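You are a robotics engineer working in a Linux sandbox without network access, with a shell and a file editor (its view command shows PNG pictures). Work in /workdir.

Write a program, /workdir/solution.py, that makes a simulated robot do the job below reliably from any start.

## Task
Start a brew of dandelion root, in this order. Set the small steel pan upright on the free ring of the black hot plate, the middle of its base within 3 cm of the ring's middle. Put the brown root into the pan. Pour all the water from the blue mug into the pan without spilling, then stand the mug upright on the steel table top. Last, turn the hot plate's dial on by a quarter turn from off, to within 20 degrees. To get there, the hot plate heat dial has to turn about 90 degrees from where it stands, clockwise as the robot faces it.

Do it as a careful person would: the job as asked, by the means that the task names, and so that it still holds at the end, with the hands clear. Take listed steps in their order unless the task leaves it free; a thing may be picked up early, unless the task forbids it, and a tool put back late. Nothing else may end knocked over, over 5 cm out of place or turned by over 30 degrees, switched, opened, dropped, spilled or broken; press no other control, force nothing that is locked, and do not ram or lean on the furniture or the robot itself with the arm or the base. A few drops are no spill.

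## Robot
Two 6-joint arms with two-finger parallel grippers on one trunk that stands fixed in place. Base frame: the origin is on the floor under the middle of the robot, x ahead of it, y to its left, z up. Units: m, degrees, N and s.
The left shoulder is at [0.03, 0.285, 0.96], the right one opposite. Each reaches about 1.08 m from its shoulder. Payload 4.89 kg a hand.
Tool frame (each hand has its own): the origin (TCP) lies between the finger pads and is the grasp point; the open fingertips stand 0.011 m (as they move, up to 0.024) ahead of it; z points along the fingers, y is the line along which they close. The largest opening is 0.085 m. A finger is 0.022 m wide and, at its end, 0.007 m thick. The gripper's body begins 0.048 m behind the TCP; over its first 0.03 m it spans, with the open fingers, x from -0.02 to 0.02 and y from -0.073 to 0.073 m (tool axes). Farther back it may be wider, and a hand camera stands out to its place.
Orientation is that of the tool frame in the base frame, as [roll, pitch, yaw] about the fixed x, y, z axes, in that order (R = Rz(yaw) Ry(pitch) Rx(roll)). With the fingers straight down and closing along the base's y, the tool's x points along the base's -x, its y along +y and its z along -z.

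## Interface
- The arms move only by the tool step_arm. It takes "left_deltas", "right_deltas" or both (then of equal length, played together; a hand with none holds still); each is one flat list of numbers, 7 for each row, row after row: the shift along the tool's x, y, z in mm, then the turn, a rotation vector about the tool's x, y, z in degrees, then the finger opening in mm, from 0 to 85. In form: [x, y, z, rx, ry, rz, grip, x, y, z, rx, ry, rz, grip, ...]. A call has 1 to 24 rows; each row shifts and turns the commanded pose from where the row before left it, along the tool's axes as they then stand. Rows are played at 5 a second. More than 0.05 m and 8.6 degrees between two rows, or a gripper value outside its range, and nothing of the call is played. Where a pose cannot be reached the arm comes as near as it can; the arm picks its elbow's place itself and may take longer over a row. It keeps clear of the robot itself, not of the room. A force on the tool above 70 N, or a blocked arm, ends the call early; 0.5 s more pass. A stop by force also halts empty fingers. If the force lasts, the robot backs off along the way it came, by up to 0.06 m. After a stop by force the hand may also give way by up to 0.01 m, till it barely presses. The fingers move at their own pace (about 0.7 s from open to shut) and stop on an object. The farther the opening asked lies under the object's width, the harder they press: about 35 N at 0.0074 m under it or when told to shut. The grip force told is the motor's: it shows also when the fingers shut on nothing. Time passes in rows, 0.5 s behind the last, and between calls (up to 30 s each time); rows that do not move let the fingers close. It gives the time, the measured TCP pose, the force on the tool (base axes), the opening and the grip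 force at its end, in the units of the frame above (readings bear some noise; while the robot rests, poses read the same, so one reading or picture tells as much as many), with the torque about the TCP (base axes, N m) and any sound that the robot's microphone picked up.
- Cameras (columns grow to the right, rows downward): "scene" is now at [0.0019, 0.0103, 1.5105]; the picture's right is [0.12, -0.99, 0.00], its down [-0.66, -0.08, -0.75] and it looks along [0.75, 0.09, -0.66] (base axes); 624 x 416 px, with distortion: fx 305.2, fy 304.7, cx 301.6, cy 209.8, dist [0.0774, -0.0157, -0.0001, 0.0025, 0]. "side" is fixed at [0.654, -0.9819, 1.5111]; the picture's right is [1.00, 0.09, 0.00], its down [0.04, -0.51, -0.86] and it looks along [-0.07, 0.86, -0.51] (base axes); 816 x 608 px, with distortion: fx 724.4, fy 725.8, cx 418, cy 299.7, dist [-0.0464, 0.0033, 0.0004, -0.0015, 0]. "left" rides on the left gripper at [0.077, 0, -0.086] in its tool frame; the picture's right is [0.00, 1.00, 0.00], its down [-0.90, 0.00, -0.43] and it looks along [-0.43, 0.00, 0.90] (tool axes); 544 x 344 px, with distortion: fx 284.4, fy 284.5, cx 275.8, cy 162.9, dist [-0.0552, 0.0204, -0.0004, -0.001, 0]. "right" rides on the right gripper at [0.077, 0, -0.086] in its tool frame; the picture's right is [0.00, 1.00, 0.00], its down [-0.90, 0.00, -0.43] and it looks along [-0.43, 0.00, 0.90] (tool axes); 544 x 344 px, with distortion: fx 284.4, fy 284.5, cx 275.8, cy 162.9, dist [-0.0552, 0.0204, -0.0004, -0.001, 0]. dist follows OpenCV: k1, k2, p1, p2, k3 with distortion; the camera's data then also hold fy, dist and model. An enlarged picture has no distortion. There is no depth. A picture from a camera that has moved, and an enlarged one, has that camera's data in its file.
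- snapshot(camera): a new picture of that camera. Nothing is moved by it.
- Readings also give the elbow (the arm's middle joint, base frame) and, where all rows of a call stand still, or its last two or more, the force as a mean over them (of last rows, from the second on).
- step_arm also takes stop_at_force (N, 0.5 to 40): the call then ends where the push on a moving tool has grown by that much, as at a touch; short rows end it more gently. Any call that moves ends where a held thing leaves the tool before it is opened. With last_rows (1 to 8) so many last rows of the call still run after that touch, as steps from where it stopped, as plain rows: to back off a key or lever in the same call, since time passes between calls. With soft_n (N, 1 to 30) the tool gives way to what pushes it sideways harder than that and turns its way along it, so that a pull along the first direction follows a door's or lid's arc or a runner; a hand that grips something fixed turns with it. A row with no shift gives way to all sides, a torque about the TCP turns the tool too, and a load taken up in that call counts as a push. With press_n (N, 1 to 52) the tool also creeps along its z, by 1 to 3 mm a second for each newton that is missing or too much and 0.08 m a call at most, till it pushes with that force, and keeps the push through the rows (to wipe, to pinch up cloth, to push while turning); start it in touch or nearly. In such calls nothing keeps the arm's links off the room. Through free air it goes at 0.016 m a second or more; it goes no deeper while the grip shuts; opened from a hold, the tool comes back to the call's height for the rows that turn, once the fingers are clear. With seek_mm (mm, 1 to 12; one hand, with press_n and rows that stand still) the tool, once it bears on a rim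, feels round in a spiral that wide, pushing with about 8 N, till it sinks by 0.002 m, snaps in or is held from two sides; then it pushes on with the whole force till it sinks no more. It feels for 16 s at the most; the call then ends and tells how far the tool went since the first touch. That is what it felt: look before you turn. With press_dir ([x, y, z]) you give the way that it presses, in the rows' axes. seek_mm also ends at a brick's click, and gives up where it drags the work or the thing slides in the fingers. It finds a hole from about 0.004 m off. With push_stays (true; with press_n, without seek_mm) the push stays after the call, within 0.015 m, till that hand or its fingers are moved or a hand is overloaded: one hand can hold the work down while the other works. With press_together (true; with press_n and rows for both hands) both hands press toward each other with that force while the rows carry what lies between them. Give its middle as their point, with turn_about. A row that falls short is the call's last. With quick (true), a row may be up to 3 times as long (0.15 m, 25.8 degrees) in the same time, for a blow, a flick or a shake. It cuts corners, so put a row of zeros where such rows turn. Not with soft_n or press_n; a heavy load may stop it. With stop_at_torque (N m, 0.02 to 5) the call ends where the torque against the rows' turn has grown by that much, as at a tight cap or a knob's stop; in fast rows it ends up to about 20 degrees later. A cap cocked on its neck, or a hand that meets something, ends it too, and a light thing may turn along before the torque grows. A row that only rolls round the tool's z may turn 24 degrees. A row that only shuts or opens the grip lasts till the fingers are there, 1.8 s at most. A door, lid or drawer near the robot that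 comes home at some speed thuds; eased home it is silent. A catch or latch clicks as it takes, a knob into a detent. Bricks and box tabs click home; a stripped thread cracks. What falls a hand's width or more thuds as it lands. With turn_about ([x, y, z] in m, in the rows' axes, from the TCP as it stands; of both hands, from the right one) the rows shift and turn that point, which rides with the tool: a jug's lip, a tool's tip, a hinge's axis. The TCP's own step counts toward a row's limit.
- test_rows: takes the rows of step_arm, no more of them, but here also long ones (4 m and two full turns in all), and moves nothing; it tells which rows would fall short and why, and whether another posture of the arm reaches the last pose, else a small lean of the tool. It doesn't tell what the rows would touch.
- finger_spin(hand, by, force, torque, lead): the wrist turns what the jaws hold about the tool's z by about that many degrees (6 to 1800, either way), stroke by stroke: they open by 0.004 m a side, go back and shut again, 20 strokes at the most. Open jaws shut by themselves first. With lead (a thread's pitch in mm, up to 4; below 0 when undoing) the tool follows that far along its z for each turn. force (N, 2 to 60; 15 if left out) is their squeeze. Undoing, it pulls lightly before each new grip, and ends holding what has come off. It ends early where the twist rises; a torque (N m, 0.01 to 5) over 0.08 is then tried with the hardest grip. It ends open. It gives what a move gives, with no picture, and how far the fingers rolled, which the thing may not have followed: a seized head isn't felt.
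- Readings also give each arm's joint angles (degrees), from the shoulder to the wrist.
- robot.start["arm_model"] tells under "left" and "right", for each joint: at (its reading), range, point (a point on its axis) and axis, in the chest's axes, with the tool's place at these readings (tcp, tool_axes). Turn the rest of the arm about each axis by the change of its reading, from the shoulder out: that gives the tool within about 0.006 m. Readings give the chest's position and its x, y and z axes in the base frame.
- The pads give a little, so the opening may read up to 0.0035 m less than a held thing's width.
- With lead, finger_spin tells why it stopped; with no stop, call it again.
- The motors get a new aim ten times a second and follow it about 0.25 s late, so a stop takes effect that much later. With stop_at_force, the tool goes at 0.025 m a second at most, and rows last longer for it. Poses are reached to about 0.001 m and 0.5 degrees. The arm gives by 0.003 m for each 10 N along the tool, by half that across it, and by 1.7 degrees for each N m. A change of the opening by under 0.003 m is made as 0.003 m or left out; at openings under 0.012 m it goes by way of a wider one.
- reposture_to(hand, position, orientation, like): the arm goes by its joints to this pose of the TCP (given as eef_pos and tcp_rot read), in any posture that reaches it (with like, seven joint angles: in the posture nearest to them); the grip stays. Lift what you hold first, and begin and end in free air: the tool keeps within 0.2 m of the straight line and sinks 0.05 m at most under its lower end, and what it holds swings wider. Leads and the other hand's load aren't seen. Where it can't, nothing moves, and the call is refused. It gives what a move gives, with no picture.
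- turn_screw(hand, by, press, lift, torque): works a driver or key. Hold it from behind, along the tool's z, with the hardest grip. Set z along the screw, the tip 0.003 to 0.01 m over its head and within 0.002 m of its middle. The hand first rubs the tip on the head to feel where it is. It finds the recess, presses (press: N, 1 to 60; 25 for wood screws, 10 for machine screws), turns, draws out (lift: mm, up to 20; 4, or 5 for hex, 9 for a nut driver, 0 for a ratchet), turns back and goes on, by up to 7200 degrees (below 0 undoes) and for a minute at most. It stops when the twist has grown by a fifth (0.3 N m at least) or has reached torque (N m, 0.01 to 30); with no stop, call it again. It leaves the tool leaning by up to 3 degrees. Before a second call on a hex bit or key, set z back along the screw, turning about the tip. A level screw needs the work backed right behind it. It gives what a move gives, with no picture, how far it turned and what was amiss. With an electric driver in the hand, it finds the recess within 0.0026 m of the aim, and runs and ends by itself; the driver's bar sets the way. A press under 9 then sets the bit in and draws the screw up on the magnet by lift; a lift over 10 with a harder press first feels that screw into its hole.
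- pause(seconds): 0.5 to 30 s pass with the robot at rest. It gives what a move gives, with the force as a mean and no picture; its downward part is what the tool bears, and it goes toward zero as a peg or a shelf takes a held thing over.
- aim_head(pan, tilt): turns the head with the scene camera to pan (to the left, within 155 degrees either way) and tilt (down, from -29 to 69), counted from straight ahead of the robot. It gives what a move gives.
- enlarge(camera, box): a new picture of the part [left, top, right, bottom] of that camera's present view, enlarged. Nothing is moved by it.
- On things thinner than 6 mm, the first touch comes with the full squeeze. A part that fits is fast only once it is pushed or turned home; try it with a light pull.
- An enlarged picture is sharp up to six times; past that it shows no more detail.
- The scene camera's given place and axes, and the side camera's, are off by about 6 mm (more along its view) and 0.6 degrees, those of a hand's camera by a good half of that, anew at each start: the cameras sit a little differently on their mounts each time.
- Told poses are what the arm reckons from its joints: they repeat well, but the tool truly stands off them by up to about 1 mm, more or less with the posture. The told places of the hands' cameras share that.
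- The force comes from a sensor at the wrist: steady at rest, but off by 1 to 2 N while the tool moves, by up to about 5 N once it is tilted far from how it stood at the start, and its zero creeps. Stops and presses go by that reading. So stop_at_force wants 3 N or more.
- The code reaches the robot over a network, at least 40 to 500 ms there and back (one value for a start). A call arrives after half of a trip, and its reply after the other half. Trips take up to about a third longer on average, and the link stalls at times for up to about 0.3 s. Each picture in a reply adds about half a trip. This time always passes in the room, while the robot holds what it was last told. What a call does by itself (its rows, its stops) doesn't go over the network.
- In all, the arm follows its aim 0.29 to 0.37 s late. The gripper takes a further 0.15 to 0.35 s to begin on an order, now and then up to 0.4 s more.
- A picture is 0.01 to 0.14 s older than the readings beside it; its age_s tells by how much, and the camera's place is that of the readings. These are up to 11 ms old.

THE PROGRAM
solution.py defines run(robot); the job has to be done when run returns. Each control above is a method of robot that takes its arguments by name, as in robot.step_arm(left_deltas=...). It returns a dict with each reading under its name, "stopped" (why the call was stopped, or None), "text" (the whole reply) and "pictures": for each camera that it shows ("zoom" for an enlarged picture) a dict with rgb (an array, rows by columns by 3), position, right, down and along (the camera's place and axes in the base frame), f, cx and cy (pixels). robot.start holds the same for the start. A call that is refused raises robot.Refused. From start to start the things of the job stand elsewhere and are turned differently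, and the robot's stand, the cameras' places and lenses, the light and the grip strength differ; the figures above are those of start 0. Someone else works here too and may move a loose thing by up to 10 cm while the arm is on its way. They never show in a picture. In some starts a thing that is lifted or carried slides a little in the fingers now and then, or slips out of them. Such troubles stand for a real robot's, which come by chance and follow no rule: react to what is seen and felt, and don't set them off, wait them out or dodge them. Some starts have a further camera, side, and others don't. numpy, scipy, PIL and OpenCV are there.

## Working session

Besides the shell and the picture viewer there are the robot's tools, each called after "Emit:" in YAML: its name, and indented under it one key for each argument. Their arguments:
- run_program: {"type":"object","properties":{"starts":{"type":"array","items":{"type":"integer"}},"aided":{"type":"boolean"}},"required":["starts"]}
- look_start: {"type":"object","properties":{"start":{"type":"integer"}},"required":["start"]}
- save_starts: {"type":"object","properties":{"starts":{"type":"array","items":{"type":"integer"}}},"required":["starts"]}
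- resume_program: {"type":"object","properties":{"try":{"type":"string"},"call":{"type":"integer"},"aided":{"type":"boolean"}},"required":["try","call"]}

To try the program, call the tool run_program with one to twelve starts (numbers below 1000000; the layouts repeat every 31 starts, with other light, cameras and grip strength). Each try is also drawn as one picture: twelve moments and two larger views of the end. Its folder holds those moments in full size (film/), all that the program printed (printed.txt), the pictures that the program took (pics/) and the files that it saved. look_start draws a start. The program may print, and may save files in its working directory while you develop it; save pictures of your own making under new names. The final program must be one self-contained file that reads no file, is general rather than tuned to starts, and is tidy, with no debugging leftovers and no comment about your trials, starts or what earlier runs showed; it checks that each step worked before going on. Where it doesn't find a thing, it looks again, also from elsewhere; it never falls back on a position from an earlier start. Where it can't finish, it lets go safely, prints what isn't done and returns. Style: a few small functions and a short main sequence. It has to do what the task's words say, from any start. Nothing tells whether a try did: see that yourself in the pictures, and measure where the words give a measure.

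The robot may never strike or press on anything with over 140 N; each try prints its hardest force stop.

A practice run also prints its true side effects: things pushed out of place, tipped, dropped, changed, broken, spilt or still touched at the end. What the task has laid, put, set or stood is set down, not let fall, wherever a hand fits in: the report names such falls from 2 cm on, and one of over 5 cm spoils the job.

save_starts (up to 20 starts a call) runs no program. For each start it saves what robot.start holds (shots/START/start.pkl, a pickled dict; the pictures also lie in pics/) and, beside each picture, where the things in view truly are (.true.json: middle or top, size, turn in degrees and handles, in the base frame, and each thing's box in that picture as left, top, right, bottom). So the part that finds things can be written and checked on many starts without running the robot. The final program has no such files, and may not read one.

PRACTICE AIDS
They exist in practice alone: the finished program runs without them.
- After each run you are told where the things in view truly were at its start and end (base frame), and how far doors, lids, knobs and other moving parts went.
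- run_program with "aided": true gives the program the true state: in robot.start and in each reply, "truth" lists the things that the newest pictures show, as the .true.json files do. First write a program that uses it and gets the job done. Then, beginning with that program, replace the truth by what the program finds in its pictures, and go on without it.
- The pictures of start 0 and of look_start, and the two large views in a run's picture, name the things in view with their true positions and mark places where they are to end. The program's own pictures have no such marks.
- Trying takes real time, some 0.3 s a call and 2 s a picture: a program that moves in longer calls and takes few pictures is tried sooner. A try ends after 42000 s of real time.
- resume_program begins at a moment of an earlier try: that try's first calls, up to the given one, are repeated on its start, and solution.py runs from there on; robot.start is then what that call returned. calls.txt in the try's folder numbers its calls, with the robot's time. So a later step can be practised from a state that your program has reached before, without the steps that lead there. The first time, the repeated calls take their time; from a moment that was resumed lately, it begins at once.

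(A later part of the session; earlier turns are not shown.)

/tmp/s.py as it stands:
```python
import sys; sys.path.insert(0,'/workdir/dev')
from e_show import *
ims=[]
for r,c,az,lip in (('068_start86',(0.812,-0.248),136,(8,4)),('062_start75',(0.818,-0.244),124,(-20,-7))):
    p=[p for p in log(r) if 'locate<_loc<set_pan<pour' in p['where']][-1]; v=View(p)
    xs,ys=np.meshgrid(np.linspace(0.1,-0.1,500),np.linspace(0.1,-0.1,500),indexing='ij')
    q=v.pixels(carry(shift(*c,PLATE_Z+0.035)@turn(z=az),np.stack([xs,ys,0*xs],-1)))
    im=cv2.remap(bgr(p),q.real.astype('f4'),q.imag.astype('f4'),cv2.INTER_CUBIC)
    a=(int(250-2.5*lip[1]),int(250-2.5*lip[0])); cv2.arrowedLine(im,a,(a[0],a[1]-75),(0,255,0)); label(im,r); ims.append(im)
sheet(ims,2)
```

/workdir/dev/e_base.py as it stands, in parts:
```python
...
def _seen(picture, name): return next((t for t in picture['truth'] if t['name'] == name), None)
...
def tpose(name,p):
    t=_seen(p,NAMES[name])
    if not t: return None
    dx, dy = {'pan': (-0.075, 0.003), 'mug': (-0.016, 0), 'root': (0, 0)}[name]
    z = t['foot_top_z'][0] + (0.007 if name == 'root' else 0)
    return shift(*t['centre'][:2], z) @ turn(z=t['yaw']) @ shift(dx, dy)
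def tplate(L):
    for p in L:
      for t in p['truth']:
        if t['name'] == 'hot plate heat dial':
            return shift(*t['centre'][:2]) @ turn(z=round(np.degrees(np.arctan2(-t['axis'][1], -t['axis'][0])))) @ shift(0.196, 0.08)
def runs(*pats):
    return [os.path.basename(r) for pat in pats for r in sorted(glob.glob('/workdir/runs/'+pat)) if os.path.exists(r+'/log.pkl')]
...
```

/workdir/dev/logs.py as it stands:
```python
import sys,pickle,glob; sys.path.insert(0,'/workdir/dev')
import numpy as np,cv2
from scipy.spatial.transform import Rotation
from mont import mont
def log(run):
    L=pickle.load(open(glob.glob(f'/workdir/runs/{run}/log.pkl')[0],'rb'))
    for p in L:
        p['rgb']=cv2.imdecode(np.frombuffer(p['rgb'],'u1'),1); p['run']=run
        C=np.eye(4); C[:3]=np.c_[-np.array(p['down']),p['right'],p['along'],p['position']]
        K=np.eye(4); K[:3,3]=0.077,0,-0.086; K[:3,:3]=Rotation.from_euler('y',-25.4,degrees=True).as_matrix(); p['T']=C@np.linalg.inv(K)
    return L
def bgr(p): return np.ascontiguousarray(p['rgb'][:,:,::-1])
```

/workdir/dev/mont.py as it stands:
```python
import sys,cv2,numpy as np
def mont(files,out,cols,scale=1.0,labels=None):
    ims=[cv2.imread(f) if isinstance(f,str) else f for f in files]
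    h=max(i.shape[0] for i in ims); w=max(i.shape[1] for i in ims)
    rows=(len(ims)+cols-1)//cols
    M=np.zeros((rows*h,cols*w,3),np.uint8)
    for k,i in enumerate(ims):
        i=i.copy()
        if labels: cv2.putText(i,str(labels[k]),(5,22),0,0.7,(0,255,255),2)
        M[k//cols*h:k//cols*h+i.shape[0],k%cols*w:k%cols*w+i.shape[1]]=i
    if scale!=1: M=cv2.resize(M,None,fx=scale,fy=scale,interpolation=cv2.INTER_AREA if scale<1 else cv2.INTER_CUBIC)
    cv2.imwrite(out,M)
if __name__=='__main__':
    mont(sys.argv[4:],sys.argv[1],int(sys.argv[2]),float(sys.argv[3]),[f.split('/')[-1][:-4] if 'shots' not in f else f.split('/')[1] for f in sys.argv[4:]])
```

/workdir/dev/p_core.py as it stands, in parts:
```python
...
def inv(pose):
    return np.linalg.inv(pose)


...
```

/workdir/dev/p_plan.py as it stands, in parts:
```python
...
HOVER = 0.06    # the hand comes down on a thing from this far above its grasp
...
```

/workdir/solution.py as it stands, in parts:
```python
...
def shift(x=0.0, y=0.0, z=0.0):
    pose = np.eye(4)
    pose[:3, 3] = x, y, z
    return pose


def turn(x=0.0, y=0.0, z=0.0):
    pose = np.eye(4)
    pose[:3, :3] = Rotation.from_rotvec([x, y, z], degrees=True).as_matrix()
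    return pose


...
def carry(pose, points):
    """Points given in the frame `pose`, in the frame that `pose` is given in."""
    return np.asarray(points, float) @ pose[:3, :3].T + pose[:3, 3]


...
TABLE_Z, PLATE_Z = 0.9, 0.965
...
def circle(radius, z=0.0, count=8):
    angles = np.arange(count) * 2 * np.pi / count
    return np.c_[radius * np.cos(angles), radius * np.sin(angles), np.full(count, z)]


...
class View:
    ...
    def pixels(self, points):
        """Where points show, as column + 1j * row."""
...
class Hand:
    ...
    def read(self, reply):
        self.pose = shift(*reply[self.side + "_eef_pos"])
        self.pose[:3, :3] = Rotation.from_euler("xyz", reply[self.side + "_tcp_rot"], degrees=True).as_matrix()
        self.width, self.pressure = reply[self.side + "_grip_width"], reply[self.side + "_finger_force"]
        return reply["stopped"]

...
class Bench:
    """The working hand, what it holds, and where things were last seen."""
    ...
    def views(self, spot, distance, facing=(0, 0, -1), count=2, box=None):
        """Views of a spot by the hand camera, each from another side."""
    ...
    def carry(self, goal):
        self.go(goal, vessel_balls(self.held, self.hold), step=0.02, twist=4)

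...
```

View /tmp/m.png

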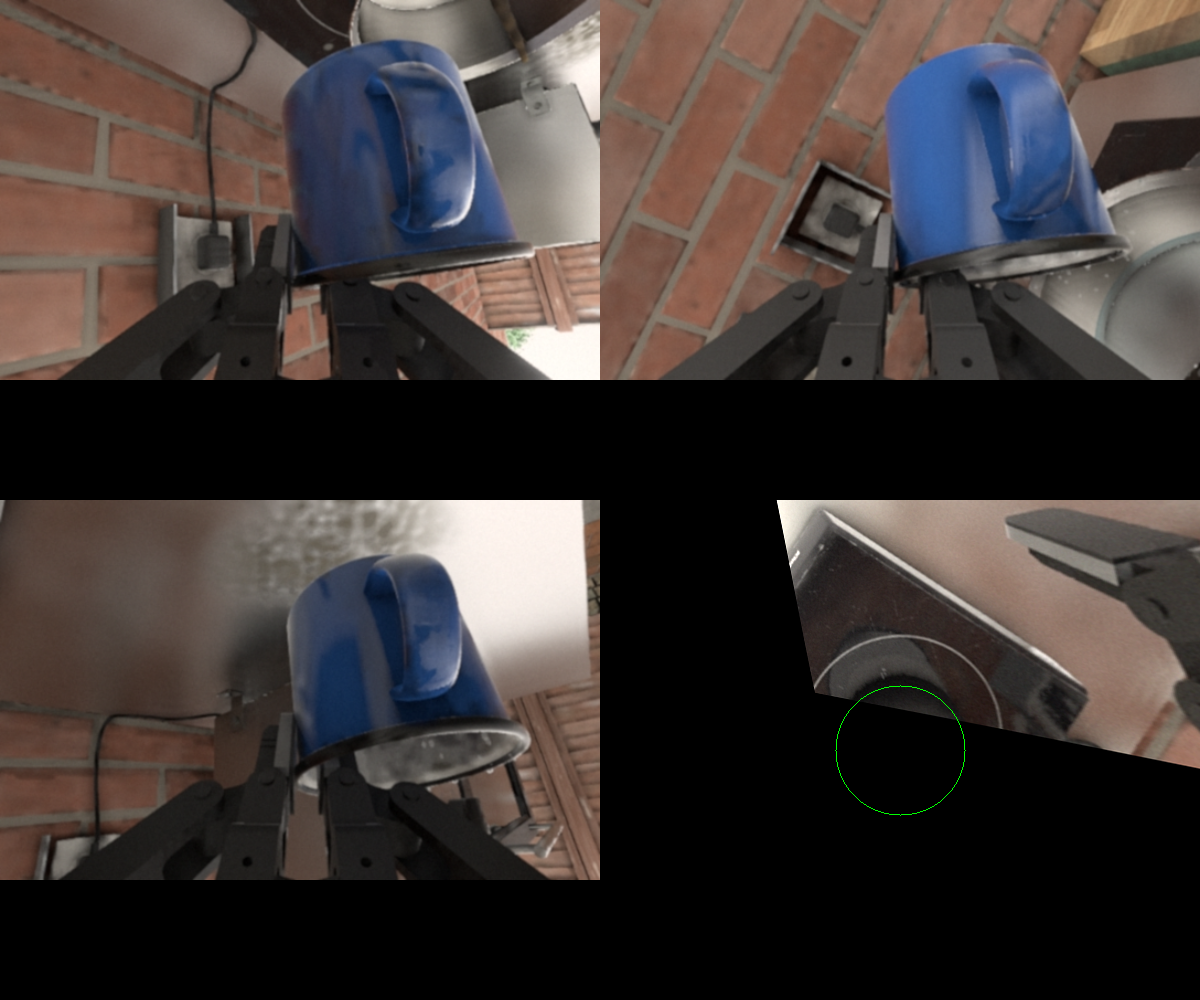

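```bash
cd /workdir; cat > dev/mk_look.py <<'E'
# usage: python dev/mk_look.py RUN -> solution.py that looks round the pan (resume after the mug was stood)
import sys; sys.path.insert(0,'/workdir/dev')
from e_base import *
L=log(sys.argv[1]); T=tplate(L)
src=''.join(open('/workdir/dev/%s.py'%p).read() for p in('p_core','p_plan','p_see','p_job'))
src+='''
def NOTE(*a): pass
def run(robot):
    b=Bench(robot); b.plate=np.array(%r)
    b.hand,b.idle=list(b.hands.values())[::1 if b.plate[1,3]>0 else -1]
    b.places['pan']=b.plate@shift(z=PLATE_Z); b.places['mug']=b.plate@shift(-0.17,0.28,TABLE_Z)
    ims=[]
    for v in b.views(carry(b.plate,(0,0,PLATE_Z)),0.36,count=4):
        xs,ys=np.meshgrid(np.linspace(0.22,-0.22,440),np.linspace(0.22,-0.22,440),indexing='ij')
        q=v.pixels(carry(shift(*b.plate[:2,3],PLATE_Z)@turn(z=%s),np.stack([xs,ys,0*xs],-1)))
        im=cv2.remap(v.picture['rgb'][:,:,::-1].copy(),q.real.astype('f4'),q.imag.astype('f4'),cv2.INTER_CUBIC)
        im=(255*(im/255.)**0.6).astype('u1'); cv2.circle(im,(220,220),65,(0,255,0)); ims.append(im)
    ims+=[ims[0]*0]*(4-len(ims))
    cv2.imwrite('look.png',np.vstack([np.hstack(ims[:2]),np.hstack(ims[2:])]))
'''%(T.tolist(),sys.argv[2])
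open('/workdir/solution.py','w').write(src)
print([p['call'] for p in L if 'locate<stand_mug' in p['where']])
E
python dev/mk_look.py 079_start90 123; sed -n 58,72p runs/079_start90/calls.txt | cut -c1-100
```

```text
[]
58 132.4 s step_arm
59 134.8 s step_arm
60 137.1 s step_arm
61 143.7 s step_arm
62 147.9 s step_arm
63 149.4 s aim_head
64 149.8 s enlarge
65 150.4 s snapshot
66 152.6 s step_arm
67 156.2 s step_arm
68 161.9 s step_arm
69 165.2 s pause
70 165.5 s snapshot
71 171.8 s step_arm
72 174.3 s step_arm
```

Emit:
resume_program:
  try: "079_start90"
  call: 81

```text
start 90: the program ran to its end; ended at 211 s after 7 calls; force stops 0; side effects: spilled 14 ml or g; something was spilt; picture: runs/080_start90/film.png
truly, at the start (base frame, m): milk pan middle [0.922, -0.019, 0.949], turned 180.0 degrees; hot plate top [0.865, -0.25, 0.965], turned -90.0 degrees; dandelion root middle [0.731, -0.01, 0.908], turned -90.0 degrees; enamel mug middle [0.63, 0.23, 0.94], turned -101.0 degrees; cooking table top top [0.874, 0.1, 0.9], turned -90.0 degrees; hot plate heat dial middle [0.669, -0.33, 0.937], turned to 210.0 degrees (shut 210.0, open 0.0); mini oven temperature dial middle [0.733, 0.219, 1.092], turned to -0.0 degrees (shut 0.0, open 270.0)
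truly, at the end (base frame, m): milk pan middle [0.826, -0.316, 1.014], turned -118.0 degrees; hot plate top [0.865, -0.25, 0.965], turned -90.0 degrees; dandelion root middle [0.852, -0.247, 1.01], turned -90.0 degrees; pan top [0.865, -0.251, 0.97], turned -118.0 degrees; enamel mug middle [0.686, 0.017, 0.94], turned -127.0 degrees; cooking table top top [0.874, 0.1, 0.9], turned -90.0 degrees; hot plate heat dial middle [0.669, -0.33, 0.937], turned to 210.0 degrees (shut 210.0, open 0.0); hot plate middle [0.845, -0.25, 0.932], turned -90.0 degrees; hot plate plug middle [1.188, -0.17, 1.12], turned -90.0 degrees; hot plate cord middle [1.131, -0.186, 0.952]
truly, parts that move: hot plate heat dial turns from 210 (shut) to 0 (open) degrees: 210 at the start, 210 to 210 on the way, 210 at the end; mini oven temperature dial turns from 0 (shut) to 270 (open) degrees: -0 at the start, -0 to -0 on the way, -0 at the end; mini oven timer dial turns from 0 (shut) to 270 (open) degrees: -0 at the start, -0 to -0 on the way, -0 at the end; mini oven door turns from 0 (shut) to 88 (open) degrees: -0 at the start, -0 to -0 on the way, -0 at the end; kettle lid turns from 0 (shut) to 82 (open) degrees: -0 at the start, -0 to -0 on the way, -0 at the end
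```

View /workdir/runs/080_start90/look.png

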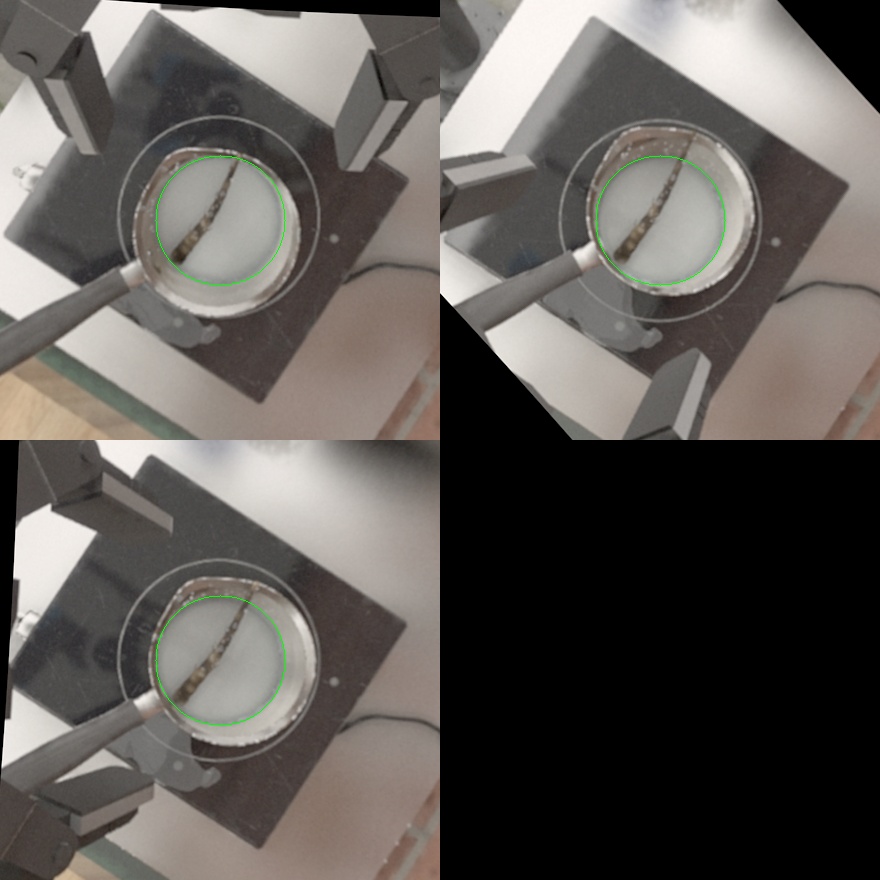

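```bash
cd /workdir/dev; cat > e_geo.py <<'E'
from e_base import *
from e_base import _seen
for r in runs(*sys.argv[1:]):
  L=log(r); rt=pn=None
  for p in L:
    if 'stand_mug' in p['where']: break
    rt=_seen(p,'dandelion root') or rt; pn=_seen(p,'milk pan') or pn
  print(r,'pan yaw',pn['yaw'],{k:v for k,v in rt.items() if k not in('name','box')})
print(pn)
E
python e_geo.py 062_start75 068_start86 079_start90; python e_lip.py 062_start75 068_start86 079_start90; ls ../runs/079_start90 ../runs/079_start90/pics | head -20; cat ../runs/079_start90/printed.txt | head
```

```text
062_start75 pan yaw -114.0 {'centre': [0.812, -0.251, 1.004], 'size': [0.135, 0.016, 0.016], 'yaw': 100.0, 'tilt': 90, 'foot_top_z': [0.969, 1.039]}
068_start86 pan yaw -121.0 {'centre': [0.816, -0.251, 1.004], 'size': [0.135, 0.016, 0.016], 'yaw': 121.0, 'tilt': 90, 'foot_top_z': [0.969, 1.039]}
079_start90 pan yaw -118.0 {'centre': [0.852, -0.247, 1.01], 'size': [0.135, 0.016, 0.016], 'yaw': -90.0, 'tilt': 30, 'foot_top_z': [0.969, 1.051]}
{'name': 'milk pan', 'centre': [0.826, -0.316, 1.014], 'size': [0.288, 0.145, 0.098], 'yaw': -118.0, 'tilt': 0, 'foot_top_z': [0.965, 1.063], 'handles': [[0.789, -0.392, 1.041]]}
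start75 az 124 lip [-18.   0.  88.] tilt 117 112 root [-3.  8. 39.] -24 tcp [  1. -27. 155.] body [ 98.  20. 174.] cam [ 55.  60. 228.]
start86 az 134 lip [ 2.  3. 96.] tilt 109 107 root [-8. -9. 46.] -16 tcp [ 24. -11. 170.] body [114.  52. 180.] cam [ 60. 101. 217.]
start90 az 123 lip [-21. -25.  90.] tilt 114 113 root [10.  8. 45.] 147 tcp [  7. -35. 164.] body [ 96.  29. 169.] cam [ 45.  78. 209.]
../runs/079_start90:
calls.txt
debug.txt
film
film.png
log.pkl
pics
printed.txt
solution.py

../runs/079_start90/pics:
000_left.json
000_left.png
000_right.json
000_right.png
000_scene.json
000_scene.png
000_side.json
000_side.png
005_zoom.json
```

```bash
cd /workdir; python - <<'E'
import sys; sys.path.insert(0,'dev')
from logs import log
for p in log('079_start98'):
    if 'add_root' in p['where']: print(p['call'],p['where'][:50],p['width'])
E
sed -n 28,66p runs/079_start98/calls.txt | cut -c1-60 | tr '\n' ';'; printf 'def run(robot):\n    r=robot.start; print(r["right_grip_width"],r["right_finger_force"],r["right_force"])\n' > solution.py
```

```text
25 view<views<locate<_loc<set_pan<add_root 0.0851
27 view<views<root_is_in_pan<add_root 0.0851
29 view<views<guesses<locate<_loc<add_root 0.0851
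31 view<views<locate<_loc<add_root 0.0851
33 view<confirm<take_root<add_root 0.0259
41 view<confirm<add_root 0.0112
48 view<views<locate<_loc<set_pan<add_root 0.0851
50 view<views<root_is_in_pan<add_root 0.0851
52 view<views<locate<_loc<add_root 0.0851
54 view<confirm<take_root<add_root 0.0265
62 view<confirm<add_root 0.0115
68 view<views<root_is_in_pan<add_root 0.0851
28 52.1 s step_arm;29 52.1 s snapshot;30 54.4 s step_arm;31 54.5 s snapshot;32 58.5 s step_arm;33 58.5 s snapshot;34 59.5 s step_arm;35 62.6 s step_arm;36 64.1 s step_arm;37 65.0 s step_arm;38 66.9 s step_arm;39 68.4 s step_arm;40 72.9 s step_arm;41 73.0 s snapshot;42 78.6 s step_arm;43 82.2 s step_arm;44 84.6 s step_arm;45 86.1 s step_arm;46 87.6 s step_arm;47 90.0 s step_arm;48 90.1 s snapshot;49 91.7 s step_arm;50 91.8 s snapshot;51 94.2 s step_arm;52 94.3 s snapshot;53 99.0 s step_arm;54 99.0 s snapshot;55 100.0 s step_arm;56 102.3 s step_arm;57 103.7 s step_arm;58 104.6 s step_arm;59 106.7 s step_arm;60 108.2 s step_arm;61 112.9 s step_arm;62 113.0 s snapshot;63 114.7 s step_arm;64 117.1 s step_arm;65 118.4 s step_arm;66 120.2 s step_arm;
```

Emit:
resume_program:
  try: "079_start98"
  call: 58

```text
start 98: the program ran to its end; ended at 105 s after 0 calls; force stops 0; side effects: root broken; picture: runs/081_start98/film.png
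truly, at the start (base frame, m): milk pan middle [0.89, 0.038, 0.949], turned 180.0 degrees; hot plate top [0.865, -0.25, 0.965], turned -90.0 degrees; dandelion root middle [0.637, -0.164, 0.908], turned -105.0 degrees; enamel mug middle [0.65, 0.115, 0.94], turned 90.0 degrees; cooking table top top [0.874, 0.1, 0.9], turned -90.0 degrees; hot plate heat dial middle [0.669, -0.33, 0.937], turned to 210.0 degrees (shut 210.0, open 0.0); mini oven temperature dial middle [0.733, 0.219, 1.092], turned to -0.0 degrees (shut 0.0, open 270.0); mini oven timer dial middle [0.733, 0.219, 0.994], turned to -0.0 degrees (shut 0.0, open 270.0); mini oven door middle [0.747, 0.439, 1.043], turned to -0.0 degrees (shut 0.0, open 88.0)
truly, at the end (base frame, m): milk pan middle [0.83, -0.309, 1.014], turned -118.0 degrees; hot plate top [0.865, -0.25, 0.965], turned -90.0 degrees; dandelion root middle [0.634, -0.163, 0.908], turned -100.0 degrees; pan top [0.867, -0.245, 0.97], turned -118.0 degrees; enamel mug middle [0.65, 0.115, 0.94], turned 90.0 degrees; cooking table top top [0.874, 0.1, 0.9], turned -90.0 degrees; hot plate heat dial middle [0.669, -0.33, 0.937], turned to 210.0 degrees (shut 210.0, open 0.0); hot plate middle [0.845, -0.25, 0.932], turned -90.0 degrees; mini oven timer dial middle [0.733, 0.219, 0.994], turned to -0.0 degrees (shut 0.0, open 270.0)
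truly, parts that move: hot plate heat dial turns from 210 (shut) to 0 (open) degrees: 210 at the start, 210 to 210 on the way, 210 at the end; mini oven temperature dial turns from 0 (shut) to 270 (open) degrees: -0 at the start, -0 to -0 on the way, -0 at the end; mini oven timer dial turns from 0 (shut) to 270 (open) degrees: -0 at the start, -0 to -0 on the way, -0 at the end; mini oven door turns from 0 (shut) to 88 (open) degrees: -0 at the start, -0 to -0 on the way, -0 at the end; kettle lid turns from 0 (shut) to 82 (open) degrees: -0 at the start, -0 to -0 on the way, -0 at the end
0.0265 0.2 [0.2, -0.5, -0.4]
```

Emit:
resume_program:
  try: "079_start98"
  call: 63

```text
start 98: the program ran to its end; ended at 115 s after 0 calls; force stops 0; side effects: root broken; root is still touched; picture: runs/082_start98/film.png
truly, at the start (base frame, m): milk pan middle [0.89, 0.038, 0.949], turned 180.0 degrees; hot plate top [0.865, -0.25, 0.965], turned -90.0 degrees; dandelion root middle [0.637, -0.164, 0.908], turned -105.0 degrees; enamel mug middle [0.65, 0.115, 0.94], turned 90.0 degrees; cooking table top top [0.874, 0.1, 0.9], turned -90.0 degrees; hot plate heat dial middle [0.669, -0.33, 0.937], turned to 210.0 degrees (shut 210.0, open 0.0); mini oven temperature dial middle [0.733, 0.219, 1.092], turned to -0.0 degrees (shut 0.0, open 270.0); mini oven timer dial middle [0.733, 0.219, 0.994], turned to -0.0 degrees (shut 0.0, open 270.0); mini oven door middle [0.747, 0.439, 1.043], turned to -0.0 degrees (shut 0.0, open 88.0)
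truly, at the end (base frame, m): milk pan middle [0.83, -0.309, 1.014], turned -118.0 degrees; dandelion root middle [0.856, -0.25, 1.039], turned -56.0 degrees; enamel mug middle [0.65, 0.115, 0.94], turned 90.0 degrees; cooking table top top [0.874, 0.1, 0.9], turned -90.0 degrees; hot plate heat dial middle [0.669, -0.33, 0.937], turned to 210.0 degrees (shut 210.0, open 0.0); hot plate middle [0.845, -0.25, 0.932], turned -90.0 degrees; hot plate cord middle [1.131, -0.186, 0.952]; hot plate plug middle [1.188, -0.17, 1.12], turned -90.0 degrees
truly, parts that move: hot plate heat dial turns from 210 (shut) to 0 (open) degrees: 210 at the start, 210 to 210 on the way, 210 at the end; mini oven temperature dial turns from 0 (shut) to 270 (open) degrees: -0 at the start, -0 to -0 on the way, -0 at the end; mini oven timer dial turns from 0 (shut) to 270 (open) degrees: -0 at the start, -0 to -0 on the way, -0 at the end; mini oven door turns from 0 (shut) to 88 (open) degrees: -0 at the start, -0 to -0 on the way, -0 at the end
0.0115 19.2 [1.7, 0.3, -2.2]
```

Emit:
resume_program:
  try: "079_start98"
  call: 43

```text
start 98: the program ran to its end; ended at 82 s after 0 calls; force stops 0; side effects: root broken; root is still touched; picture: runs/083_start98/film.png
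truly, at the start (base frame, m): milk pan middle [0.89, 0.038, 0.949], turned 180.0 degrees; hot plate top [0.865, -0.25, 0.965], turned -90.0 degrees; dandelion root middle [0.637, -0.164, 0.908], turned -105.0 degrees; enamel mug middle [0.65, 0.115, 0.94], turned 90.0 degrees; cooking table top top [0.874, 0.1, 0.9], turned -90.0 degrees; hot plate heat dial middle [0.669, -0.33, 0.937], turned to 210.0 degrees (shut 210.0, open 0.0); mini oven temperature dial middle [0.733, 0.219, 1.092], turned to -0.0 degrees (shut 0.0, open 270.0); mini oven timer dial middle [0.733, 0.219, 0.994], turned to -0.0 degrees (shut 0.0, open 270.0); mini oven door middle [0.747, 0.439, 1.043], turned to -0.0 degrees (shut 0.0, open 88.0)
truly, at the end (base frame, m): milk pan middle [0.83, -0.309, 1.014], turned -118.0 degrees; hot plate top [0.865, -0.25, 0.965], turned -90.0 degrees; dandelion root middle [0.634, -0.164, 0.938], turned -100.0 degrees; pan top [0.867, -0.245, 0.97], turned -118.0 degrees; enamel mug middle [0.65, 0.115, 0.94], turned 90.0 degrees; cooking table top top [0.874, 0.1, 0.9], turned -90.0 degrees; hot plate heat dial middle [0.669, -0.33, 0.937], turned to 210.0 degrees (shut 210.0, open 0.0); hot plate middle [0.845, -0.25, 0.932], turned -90.0 degrees; mini oven timer dial middle [0.733, 0.219, 0.994], turned to -0.0 degrees (shut 0.0, open 270.0); mini oven temperature dial middle [0.733, 0.219, 1.092], turned to -0.0 degrees (shut 0.0, open 270.0)
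truly, parts that move: hot plate heat dial turns from 210 (shut) to 0 (open) degrees: 210 at the start, 210 to 210 on the way, 210 at the end; mini oven temperature dial turns from 0 (shut) to 270 (open) degrees: -0 at the start, -0 to -0 on the way, -0 at the end; mini oven timer dial turns from 0 (shut) to 270 (open) degrees: -0 at the start, -0 to -0 on the way, -0 at the end; mini oven door turns from 0 (shut) to 88 (open) degrees: -0 at the start, -0 to -0 on the way, -0 at the end; kettle lid turns from 0 (shut) to 82 (open) degrees: -0 at the start, -0 to -0 on the way, -0 at the end
0.0112 17.7 [0.4, -0.6, -0.4]
```

```bash
cd /workdir; cat dev/x_root.py | head -50; grep -l "broken" -r runs/*/*.txt | head; grep -h "root grip\|laid" runs/079*/debug.txt | cut -c1-70; for r in runs/0[0-3]*; do if grep -q "squeeze" $r/solution.py && [ $(wc -l < $r/printed.txt) -gt 0 ] && grep -qi "grip\|width" $r/printed.txt; then echo $r; fi; done | tr '\n' ' '
```

```text
def NOTE(*a): pass
def run(robot):
    hand=Hand(robot,'right'); root=shift(0.564,-0.027,0.907)@turn(z=-95)
    hand.move(lifted(hand.pose,0.03),grip=35)
    for along,asks in ((0.005,(7.0,)),(0.015,(7.8,7)),(0.025,(8.6,7)),(0.035,(9.5,7)),(0.045,(10.3,7)),(-0.01,(5.5,)),(0.035,(5,3,0))):
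        g=root@shift(along,0.0,0.0015-0.007)@aim(180,0)@shift(z=-0.024)
        hand.move(lifted(g,0.02),grip=35); hand.feel(lifted(g,-0.008),3); hand.move(lifted(hand.pose,0.003))
        for o in asks:
            hand.squeeze(o); print(along,o,hand.width,hand.pressure,end=' | '); hand.squeeze(35)
        print(round(hand.pose[2,3]-g[2,3],4))
        hand.move(lifted(g,0.02),grip=35)
  . root grip 0.0106 11.4 @ take_root<add_root
  . laid [ 0.0007 -0.0005 -0.0011] 0.0106 11.7 @ add_root
  . root grip 0.0108 12.6 @ take_root<add_root
  . laid [-0.0004  0.0005 -0.0026] 0.0111 12.8 @ add_root
  . root grip 0.0104 13.1 @ take_root<add_root
  . laid [-0.0007  0.0008  0.0018] 0.0104 11.5 @ add_root
  . root grip 0.0123 19.2 @ take_root<add_root
  . laid [-0.0007 -0.0001 -0.0103] 0.012 17.6 @ add_root
  . root grip 0.0105 18.9 @ take_root<add_root
  . laid [ 0.0005 -0.0001  0.0014] 0.0105 18.3 @ add_root
  . root grip 0.0107 18.1 @ take_root<add_root
  . laid [ 0.0002  0.0007 -0.0025] 0.0107 18.4 @ add_root
  . root grip 0.0108 15.0 @ take_root<add_root
  . laid [ 0.0009  0.0003 -0.0018] 0.0108 15.8 @ add_root
  . root grip 0.0109 15.5 @ take_root<add_root
  . laid [ 0.0002  0.0001 -0.003 ] 0.0109 16.1 @ add_root
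  . root grip 0.0104 15.2 @ take_root<add_root
  . laid [0.0003 0.0005 0.    ] 0.0104 15.0 @ add_root
  . root grip 0.0109 13.4 @ take_root<add_root
  . laid [ 0.0007  0.0004 -0.0033] 0.0109 12.8 @ add_root
  . root grip 0.0112 18.8 @ take_root<add_root
  . root grip 0.0115 19.9 @ take_root<add_root
  . laid [ 0.0003 -0.0004 -0.0047] 0.0115 18.9 @ add_root
  . root grip 0.0102 15.2 @ take_root<add_root
  . laid [ 0.0003  0.0002 -0.0014] 0.0102 15.2 @ add_root
```

```bash
cd /workdir; grep -n -A22 "def take_root" dev/old_job.py | grep -i -A6 "squeeze" | head -20; for r in runs/0*; do s=$(grep -A16 "def take_root" $r/solution.py 2>/dev/null | grep -i "squeeze\|for .* in" | tr -s ' ' | tr '\n' ';' | cut -c1-150); echo "$(basename $r | cut -c1-3) $s"; done | uniq | awk '{k=$1; $1=""; if($0!=p && $0!="") print k,$0; if($0!="")p=$0}'; for r in runs/0*; do if grep -q "for along,asks\|for along,ask" $r/solution.py; then echo $r; cat $r/printed.txt | cut -c1-200; fi; done
```

```text
237-    hand.squeeze(6.5)  # a few millimetres under its width: enough to hold it, and too little to break it
238-    NOTE('root grip', hand.width, hand.pressure)
239-    require(hand.pressure > 4, "the fingers missed the root")
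240-    bench.held, hand.trail = ROOT, [hand.pose]
241-    hand.move(lifted(grasp, 0.03), step=0.01)
242-
243-
018  for opening in (10.5, 9.3, 8.1, 6.9): # no farther than it takes to hold it, as it would break; hand.squeeze(opening);
026  hand.squeeze(7) # a few millimetres under its width: enough to hold it, and too little to break it;
036  hand.squeeze(6.5) # a few millimetres under its width: enough to hold it, and too little to break it;
runs/025_start49
0.005 7.0 0.0104 15.3 | 0.0005
0.015 7.8 0.0112 12.8 | 0.015 7 0.0112 16.7 | 0.0006
0.025 8.6 0.012 13.0 | 0.025 7 0.012 17.1 | 0.0008
0.035 9.5 0.0127 14.0 | 0.035 7 0.012 19.0 | 0.0006
0.045 10.3 0.0127 11.2 | 0.045 7 0.0123 20.9 | 0.0008
-0.01 5.5 0.0084 22.9 | 0.0006
0.035 5 0.0108 20.6 | 0.035 3 0.0108 21.4 | 0.035 0 0.0097 34.7 | 0.0005
```

```bash
cd /workdir; cat > solution.py <<'E'
def run(robot):
    for g in (9.5,):
        r=robot.step_arm(right_deltas=[0,0,0,0,0,0,g]); print(g,r["right_grip_width"],r["right_finger_force"],r["right_force"])
    r=robot.step_arm(right_deltas=[0,0,-10,0,0,0,g]*3); print(r["right_grip_width"],r["right_finger_force"],r["right_force"])
E
```

```text
(no output)
```

Emit:
resume_program:
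  try: "079_start98"
  call: 37

```text
start 98: the program ran to its end; ended at 68 s after 2 calls; force stops 0; side effects: root is still touched; picture: runs/084_start98/film.png
truly, at the start (base frame, m): milk pan middle [0.89, 0.038, 0.949], turned 180.0 degrees; hot plate top [0.865, -0.25, 0.965], turned -90.0 degrees; dandelion root middle [0.637, -0.164, 0.908], turned -105.0 degrees; enamel mug middle [0.65, 0.115, 0.94], turned 90.0 degrees; cooking table top top [0.874, 0.1, 0.9], turned -90.0 degrees; hot plate heat dial middle [0.669, -0.33, 0.937], turned to 210.0 degrees (shut 210.0, open 0.0); mini oven temperature dial middle [0.733, 0.219, 1.092], turned to -0.0 degrees (shut 0.0, open 270.0); mini oven timer dial middle [0.733, 0.219, 0.994], turned to -0.0 degrees (shut 0.0, open 270.0); mini oven door middle [0.747, 0.439, 1.043], turned to -0.0 degrees (shut 0.0, open 88.0)
truly, at the end (base frame, m): milk pan middle [0.83, -0.309, 1.014], turned -118.0 degrees; hot plate top [0.865, -0.25, 0.965], turned -90.0 degrees; dandelion root middle [0.629, -0.163, 0.937], turned -100.0 degrees; pan top [0.867, -0.245, 0.97], turned -118.0 degrees; enamel mug middle [0.65, 0.115, 0.94], turned 90.0 degrees; cooking table top top [0.874, 0.1, 0.9], turned -90.0 degrees; hot plate heat dial middle [0.669, -0.33, 0.937], turned to 210.0 degrees (shut 210.0, open 0.0); hot plate middle [0.845, -0.25, 0.932], turned -90.0 degrees; mini oven timer dial middle [0.733, 0.219, 0.994], turned to -0.0 degrees (shut 0.0, open 270.0); mini oven temperature dial middle [0.733, 0.219, 1.092], turned to -0.0 degrees (shut 0.0, open 270.0)
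truly, parts that move: hot plate heat dial turns from 210 (shut) to 0 (open) degrees: 210 at the start, 210 to 210 on the way, 210 at the end; mini oven temperature dial turns from 0 (shut) to 270 (open) degrees: -0 at the start, -0 to -0 on the way, -0 at the end; mini oven timer dial turns from 0 (shut) to 270 (open) degrees: -0 at the start, -0 to -0 on the way, -0 at the end; mini oven door turns from 0 (shut) to 88 (open) degrees: -0 at the start, -0 to -0 on the way, -0 at the end; kettle lid turns from 0 (shut) to 82 (open) degrees: -0 at the start, -0 to -0 on the way, -0 at the end
9.5 0.0131 13.3 [0.1, -0.8, -0.6]
0.0131 13.0 [0.4, -0.3, -1.2]
```

```bash
cd /workdir; sed -i 's/(9.5,)/(6.5,)/' solution.py
```

```text
(no output)
```

Emit:
resume_program:
  try: "079_start98"
  call: 37

```text
start 98: the program ran to its end; ended at 68 s after 2 calls; force stops 0; side effects: root broken; root is still touched; picture: runs/085_start98/film.png
truly, at the start (base frame, m): milk pan middle [0.89, 0.038, 0.949], turned 180.0 degrees; hot plate top [0.865, -0.25, 0.965], turned -90.0 degrees; dandelion root middle [0.637, -0.164, 0.908], turned -105.0 degrees; enamel mug middle [0.65, 0.115, 0.94], turned 90.0 degrees; cooking table top top [0.874, 0.1, 0.9], turned -90.0 degrees; hot plate heat dial middle [0.669, -0.33, 0.937], turned to 210.0 degrees (shut 210.0, open 0.0); mini oven temperature dial middle [0.733, 0.219, 1.092], turned to -0.0 degrees (shut 0.0, open 270.0); mini oven timer dial middle [0.733, 0.219, 0.994], turned to -0.0 degrees (shut 0.0, open 270.0); mini oven door middle [0.747, 0.439, 1.043], turned to -0.0 degrees (shut 0.0, open 88.0)
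truly, at the end (base frame, m): milk pan middle [0.83, -0.309, 1.014], turned -118.0 degrees; dandelion root middle [0.629, -0.163, 0.937], turned -100.0 degrees; enamel mug middle [0.65, 0.115, 0.94], turned 90.0 degrees; cooking table top top [0.874, 0.1, 0.9], turned -90.0 degrees; hot plate heat dial middle [0.669, -0.33, 0.937], turned to 210.0 degrees (shut 210.0, open 0.0); hot plate middle [0.845, -0.25, 0.932], turned -90.0 degrees; mini oven timer dial middle [0.733, 0.219, 0.994], turned to -0.0 degrees (shut 0.0, open 270.0); mini oven temperature dial middle [0.733, 0.219, 1.092], turned to -0.0 degrees (shut 0.0, open 270.0)
truly, parts that move: hot plate heat dial turns from 210 (shut) to 0 (open) degrees: 210 at the start, 210 to 210 on the way, 210 at the end; mini oven temperature dial turns from 0 (shut) to 270 (open) degrees: -0 at the start, -0 to -0 on the way, -0 at the end; mini oven timer dial turns from 0 (shut) to 270 (open) degrees: -0 at the start, -0 to -0 on the way, -0 at the end; mini oven door turns from 0 (shut) to 88 (open) degrees: -0 at the start, -0 to -0 on the way, -0 at the end
6.5 0.0112 18.2 [0.4, -0.7, -0.5]
0.0112 18.1 [0.5, -0.3, -0.6]
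```

```bash
cd /workdir; ls -d runs/01[89]* runs/02[0-7]* | tr '\n' ' '; grep -h -i "root grip\|grip" runs/01[89]*/printed.txt runs/02[0-4]*/printed.txt 2>/dev/null | cut -c1-100 | head -30; for r in runs/02[1-4]*; do tail -8 $r/solution.py | cut -c1-160; cat $r/printed.txt | cut -c1-200 | head; echo ---; done | tail -60
```

```text
runs/018_start40 runs/018_start49 runs/019_start49 runs/020_start49 runs/021_start49 runs/022_start49 runs/023_start49 runs/024_start49 runs/025_start49 runs/026_start32 runs/026_start33 runs/026_start34 runs/026_start35 runs/026_start36 runs/026_start37 runs/026_start38 runs/026_start39 runs/026_start41 runs/026_start42 runs/026_start43 runs/026_start49 runs/027_start34 ['right_eef_pos: [0.5654, -0.033, 0.9287]', 'right_tcp_rot: [179.5, 19.9, 85.4]', 'right_force: [-1.
['right_eef_pos: [0.5653, -0.033, 0.9287]', 'right_tcp_rot: [179.5, 19.9, 85.4]', 'right_force: [-1.
    for o in (9.3,):
        r=robot.step_arm(right_deltas=[0,0,0,0,0,0,o]); print(o,r['right_grip_width'],r['right_finger_force'],r['right_force'],r['clock'],r['stopped'])
    for i in range(4):
        r=robot.pause(seconds=0.5); print(r['right_grip_width'],r['right_finger_force'],r['right_force'])
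    robot.enlarge(camera='right',box=[216,170,336,260])
9.3 0.0097 34.6 [-1.6, -0.7, -1.1] 84.1 None
0.0087 0.0 [-1.5, -0.8, -0.9]
0.0087 0.4 [-1.8, -0.8, -0.8]
0.0087 0.1 [-1.5, -0.5, -1.0]
0.0087 0.0 [-1.2, -0.7, -1.2]
---
def run(robot):
    for o in (10.6,10.3,10.0,9.7,9.4):
        robot.step_arm(right_deltas=[0,0,0,0,0,0,20])
        r=robot.step_arm(right_deltas=[0,0,0,0,0,0,o]); s=[(r['right_grip_width'],r['right_finger_force'])]
        for i in range(2):
            r=robot.pause(seconds=0.5); s.append((r['right_grip_width'],r['right_finger_force']))
        print(o,s)
        robot.enlarge(camera='right',box=[216,170,336,260])
10.6 [(0.0108, 0.3), (0.0108, 0.7), (0.0108, 0.2)]
10.3 [(0.0108, 2.1), (0.0108, 2.7), (0.0108, 3.0)]
10.0 [(0.0108, 0.6), (0.0108, 0.9), (0.0108, 0.8)]
9.7 [(0.0104, 3.1), (0.0104, 3.0), (0.0104, 3.0)]
9.4 [(0.0104, 4.9), (0.0104, 5.1), (0.0104, 4.7)]
---
def run(robot):
    for o in (9.4,9.1,8.8,8.5,8.1,7.7,7.2,6.5):
        robot.step_arm(right_deltas=[0,0,0,0,0,0,20])
        r=robot.step_arm(right_deltas=[0,0,0,0,0,0,o]); s=[(r['right_grip_width'],r['right_finger_force'])]
        for i in range(1):
            r=robot.pause(seconds=0.5); s.append((r['right_grip_width'],r['right_finger_force']))
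        print(o,s,r['clock'])
9.4 [(0.0104, 2.9), (0.0104, 3.3)] 86.9
9.1 [(0.0104, 4.6), (0.0104, 4.7)] 91.2
8.8 [(0.0104, 5.0), (0.0104, 6.0)] 95.5
8.5 [(0.0104, 6.7), (0.0104, 6.3)] 99.7
8.1 [(0.0104, 7.0), (0.0104, 7.2)] 104.0
7.7 [(0.0101, 17.5), (0.0101, 18.0)] 108.3
7.2 [(0.0101, 15.9), (0.0101, 16.0)] 112.7
6.5 [(0.0097, 20.0), (0.0097, 20.4)] 116.9
---
def run(robot):
    for a,o in ((20,7.5),(20,7.5),(16,7.5),(14,7.5),(14,9.3),(26,7.5),(26,9.3),(35,7.5),(35,8.5),(35,9.3),(35,9.3),(10.5,9.3),(9.3,8.1),(35,9.3)):
        r0=robot.step_arm(right_deltas=[0,0,0,0,0,0,a])
        r=robot.step_arm(right_deltas=[0,0,0,0,0,0,o]); s=[(r['right_grip_width'],r['right_finger_force'])]
        t=r['clock']-r0['clock']
        for i in range(1):
            r=robot.pause(seconds=0.5); s.append((r['right_grip_width'],r['right_finger_force']))
        print(a,o,s,round(t,1))
20 7.5 [(0.0101, 18.3), (0.0101, 18.4)] 1.6
20 7.5 [(0.0101, 16.2), (0.0101, 16.3)] 1.4
16 7.5 [(0.0101, 14.6), (0.0101, 15.6)] 1.5
14 7.5 [(0.0101, 16.8), (0.0101, 16.4)] 1.6
14 9.3 [(0.0108, 1.4), (0.0091, 0.1)] 2.2
26 7.5 [(0.0084, 19.9), (0.0084, 20.4)] 1.6
26 9.3 [(0.0087, 0.8), (0.0087, 0.9)] 1.5
35 7.5 [(0.0084, 21.1), (0.0084, 21.5)] 1.5
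35 8.5 [(0.0087, 0.9), (0.0087, 1.0)] 2.1
35 9.3 [(0.0097, 0.0), (0.0097, 0.1)] 1.7
---
```

```bash
cd /workdir/dev; cat > e_grip.py <<'E'
from e_base import *
from e_base import _seen
rows=[]
for r in runs(*sys.argv[1:]):
  if not os.path.exists('/workdir/runs/%s/debug.txt'%r): continue
  G=[l.split() for l in open('/workdir/runs/%s/debug.txt'%r) if 'root grip' in l]
  E=[l.split() for l in open('/workdir/runs/%s/debug.txt'%r) if '= root' in l]
  P=[p for p in log(r) if 'confirm<take_root' in p['where']]
  if not G or not P: continue
  p=P[0]; R=tpose('root',p); T=inv(R)@p['T']@shift(z=HOVER+0.024)
  along=T[0,3]-T[0,2]/T[2,2]*(T[2,3]+0.0055); est=along-float(E[0][7])/1000
  rows.append((round(along*1000),round(est*1000),round(np.degrees(np.arcsin(T[0,2]))),round(np.degrees(np.arcsin(T[1,2]))),float(G[0][3])*1000,float(G[0][4]),r[9:]))
for x in sorted(rows): print('%d %d ln%d tl%d w%.1f F%.0f #%s'%x,end=' | ')
E
python e_grip.py '03[6-9]*' '04*' '05*' '06[0-28]*' '079*'
```

```text
13 17 ln20 tl0 w10.4 F13 #79 | 13 18 ln20 tl1 w9.9 F17 #54 | 14 17 ln20 tl0 w10.5 F19 #92 | 14 17 ln20 tl1 w10.4 F14 #85 | 15 15 ln20 tl-1 w10.4 F13 #90 | 15 16 ln20 tl-14 w8.8 F4 #43 | 15 16 ln20 tl0 w10.5 F12 #53 | 16 15 ln20 tl1 w10.1 F21 #72 | 16 16 ln20 tl0 w10.4 F19 #55 | 16 16 ln20 tl0 w10.6 F11 #100 | 16 16 ln20 tl0 w10.9 F13 #97 | 16 17 ln20 tl0 w10.4 F16 #87 | 16 17 ln20 tl0 w10.4 F18 #46 | 17 16 ln20 tl0 w10.4 F21 #50 | 17 16 ln20 tl0 w10.7 F9 #82 | 17 17 ln20 tl0 w10.4 F14 #68 | 18 17 ln10 tl0 w11.1 F14 #80 | 18 17 ln20 tl0 w10.0 F22 #86 | 18 18 ln20 tl1 w10.2 F15 #99 | 18 19 ln20 tl0 w10.4 F15 #96 | 19 16 ln20 tl0 w10.8 F12 #77 | 19 16 ln20 tl0 w10.9 F16 #95 | 19 18 ln20 tl0 w10.8 F20 #73 | 19 19 ln20 tl-13 w9.2 F6 #74 | 20 16 ln10 tl0 w11.2 F23 #45 | 20 16 ln20 tl0 w10.9 F22 #69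 | 20 16 ln20 tl0 w11.2 F13 #48 | 20 17 ln20 tl8 w9.5 F25 #70 | 20 18 ln20 tl0 w10.3 F18 #66 | 20 18 ln20 tl0 w10.9 F22 #44 | 20 19 ln20 tl8 w10.4 F9 #88 | 21 16 ln10 tl0 w11.2 F20 #76 | 21 16 ln20 tl0 w10.4 F19 #75 | 21 17 ln20 tl0 w10.8 F15 #94 | 21 17 ln20 tl0 w10.9 F16 #78 | 21 18 ln20 tl0 w10.7 F15 #71 | 22 16 ln10 tl1 w11.6 F16 #89 | 22 18 ln20 tl0 w10.7 F18 #93 | 22 18 ln20 tl0 w10.8 F13 #101 | 23 17 ln20 tl0 w10.8 F19 #84 | 24 17 ln20 tl0 w11.2 F13 #81 | 25 18 ln20 tl-7 w10.8 F11 #47 | 31 34 ln0 tl0 w10.9 F16 #83 | 34 33 ln-10 tl0 w12.3 F19 #91 | 35 36 ln0 tl8 w11.2 F19 #98 | 35 36 ln0 tl8 w12.4 F19 #67 | 36 34 ln0 tl0 w12.0 F22 #52 | 
```

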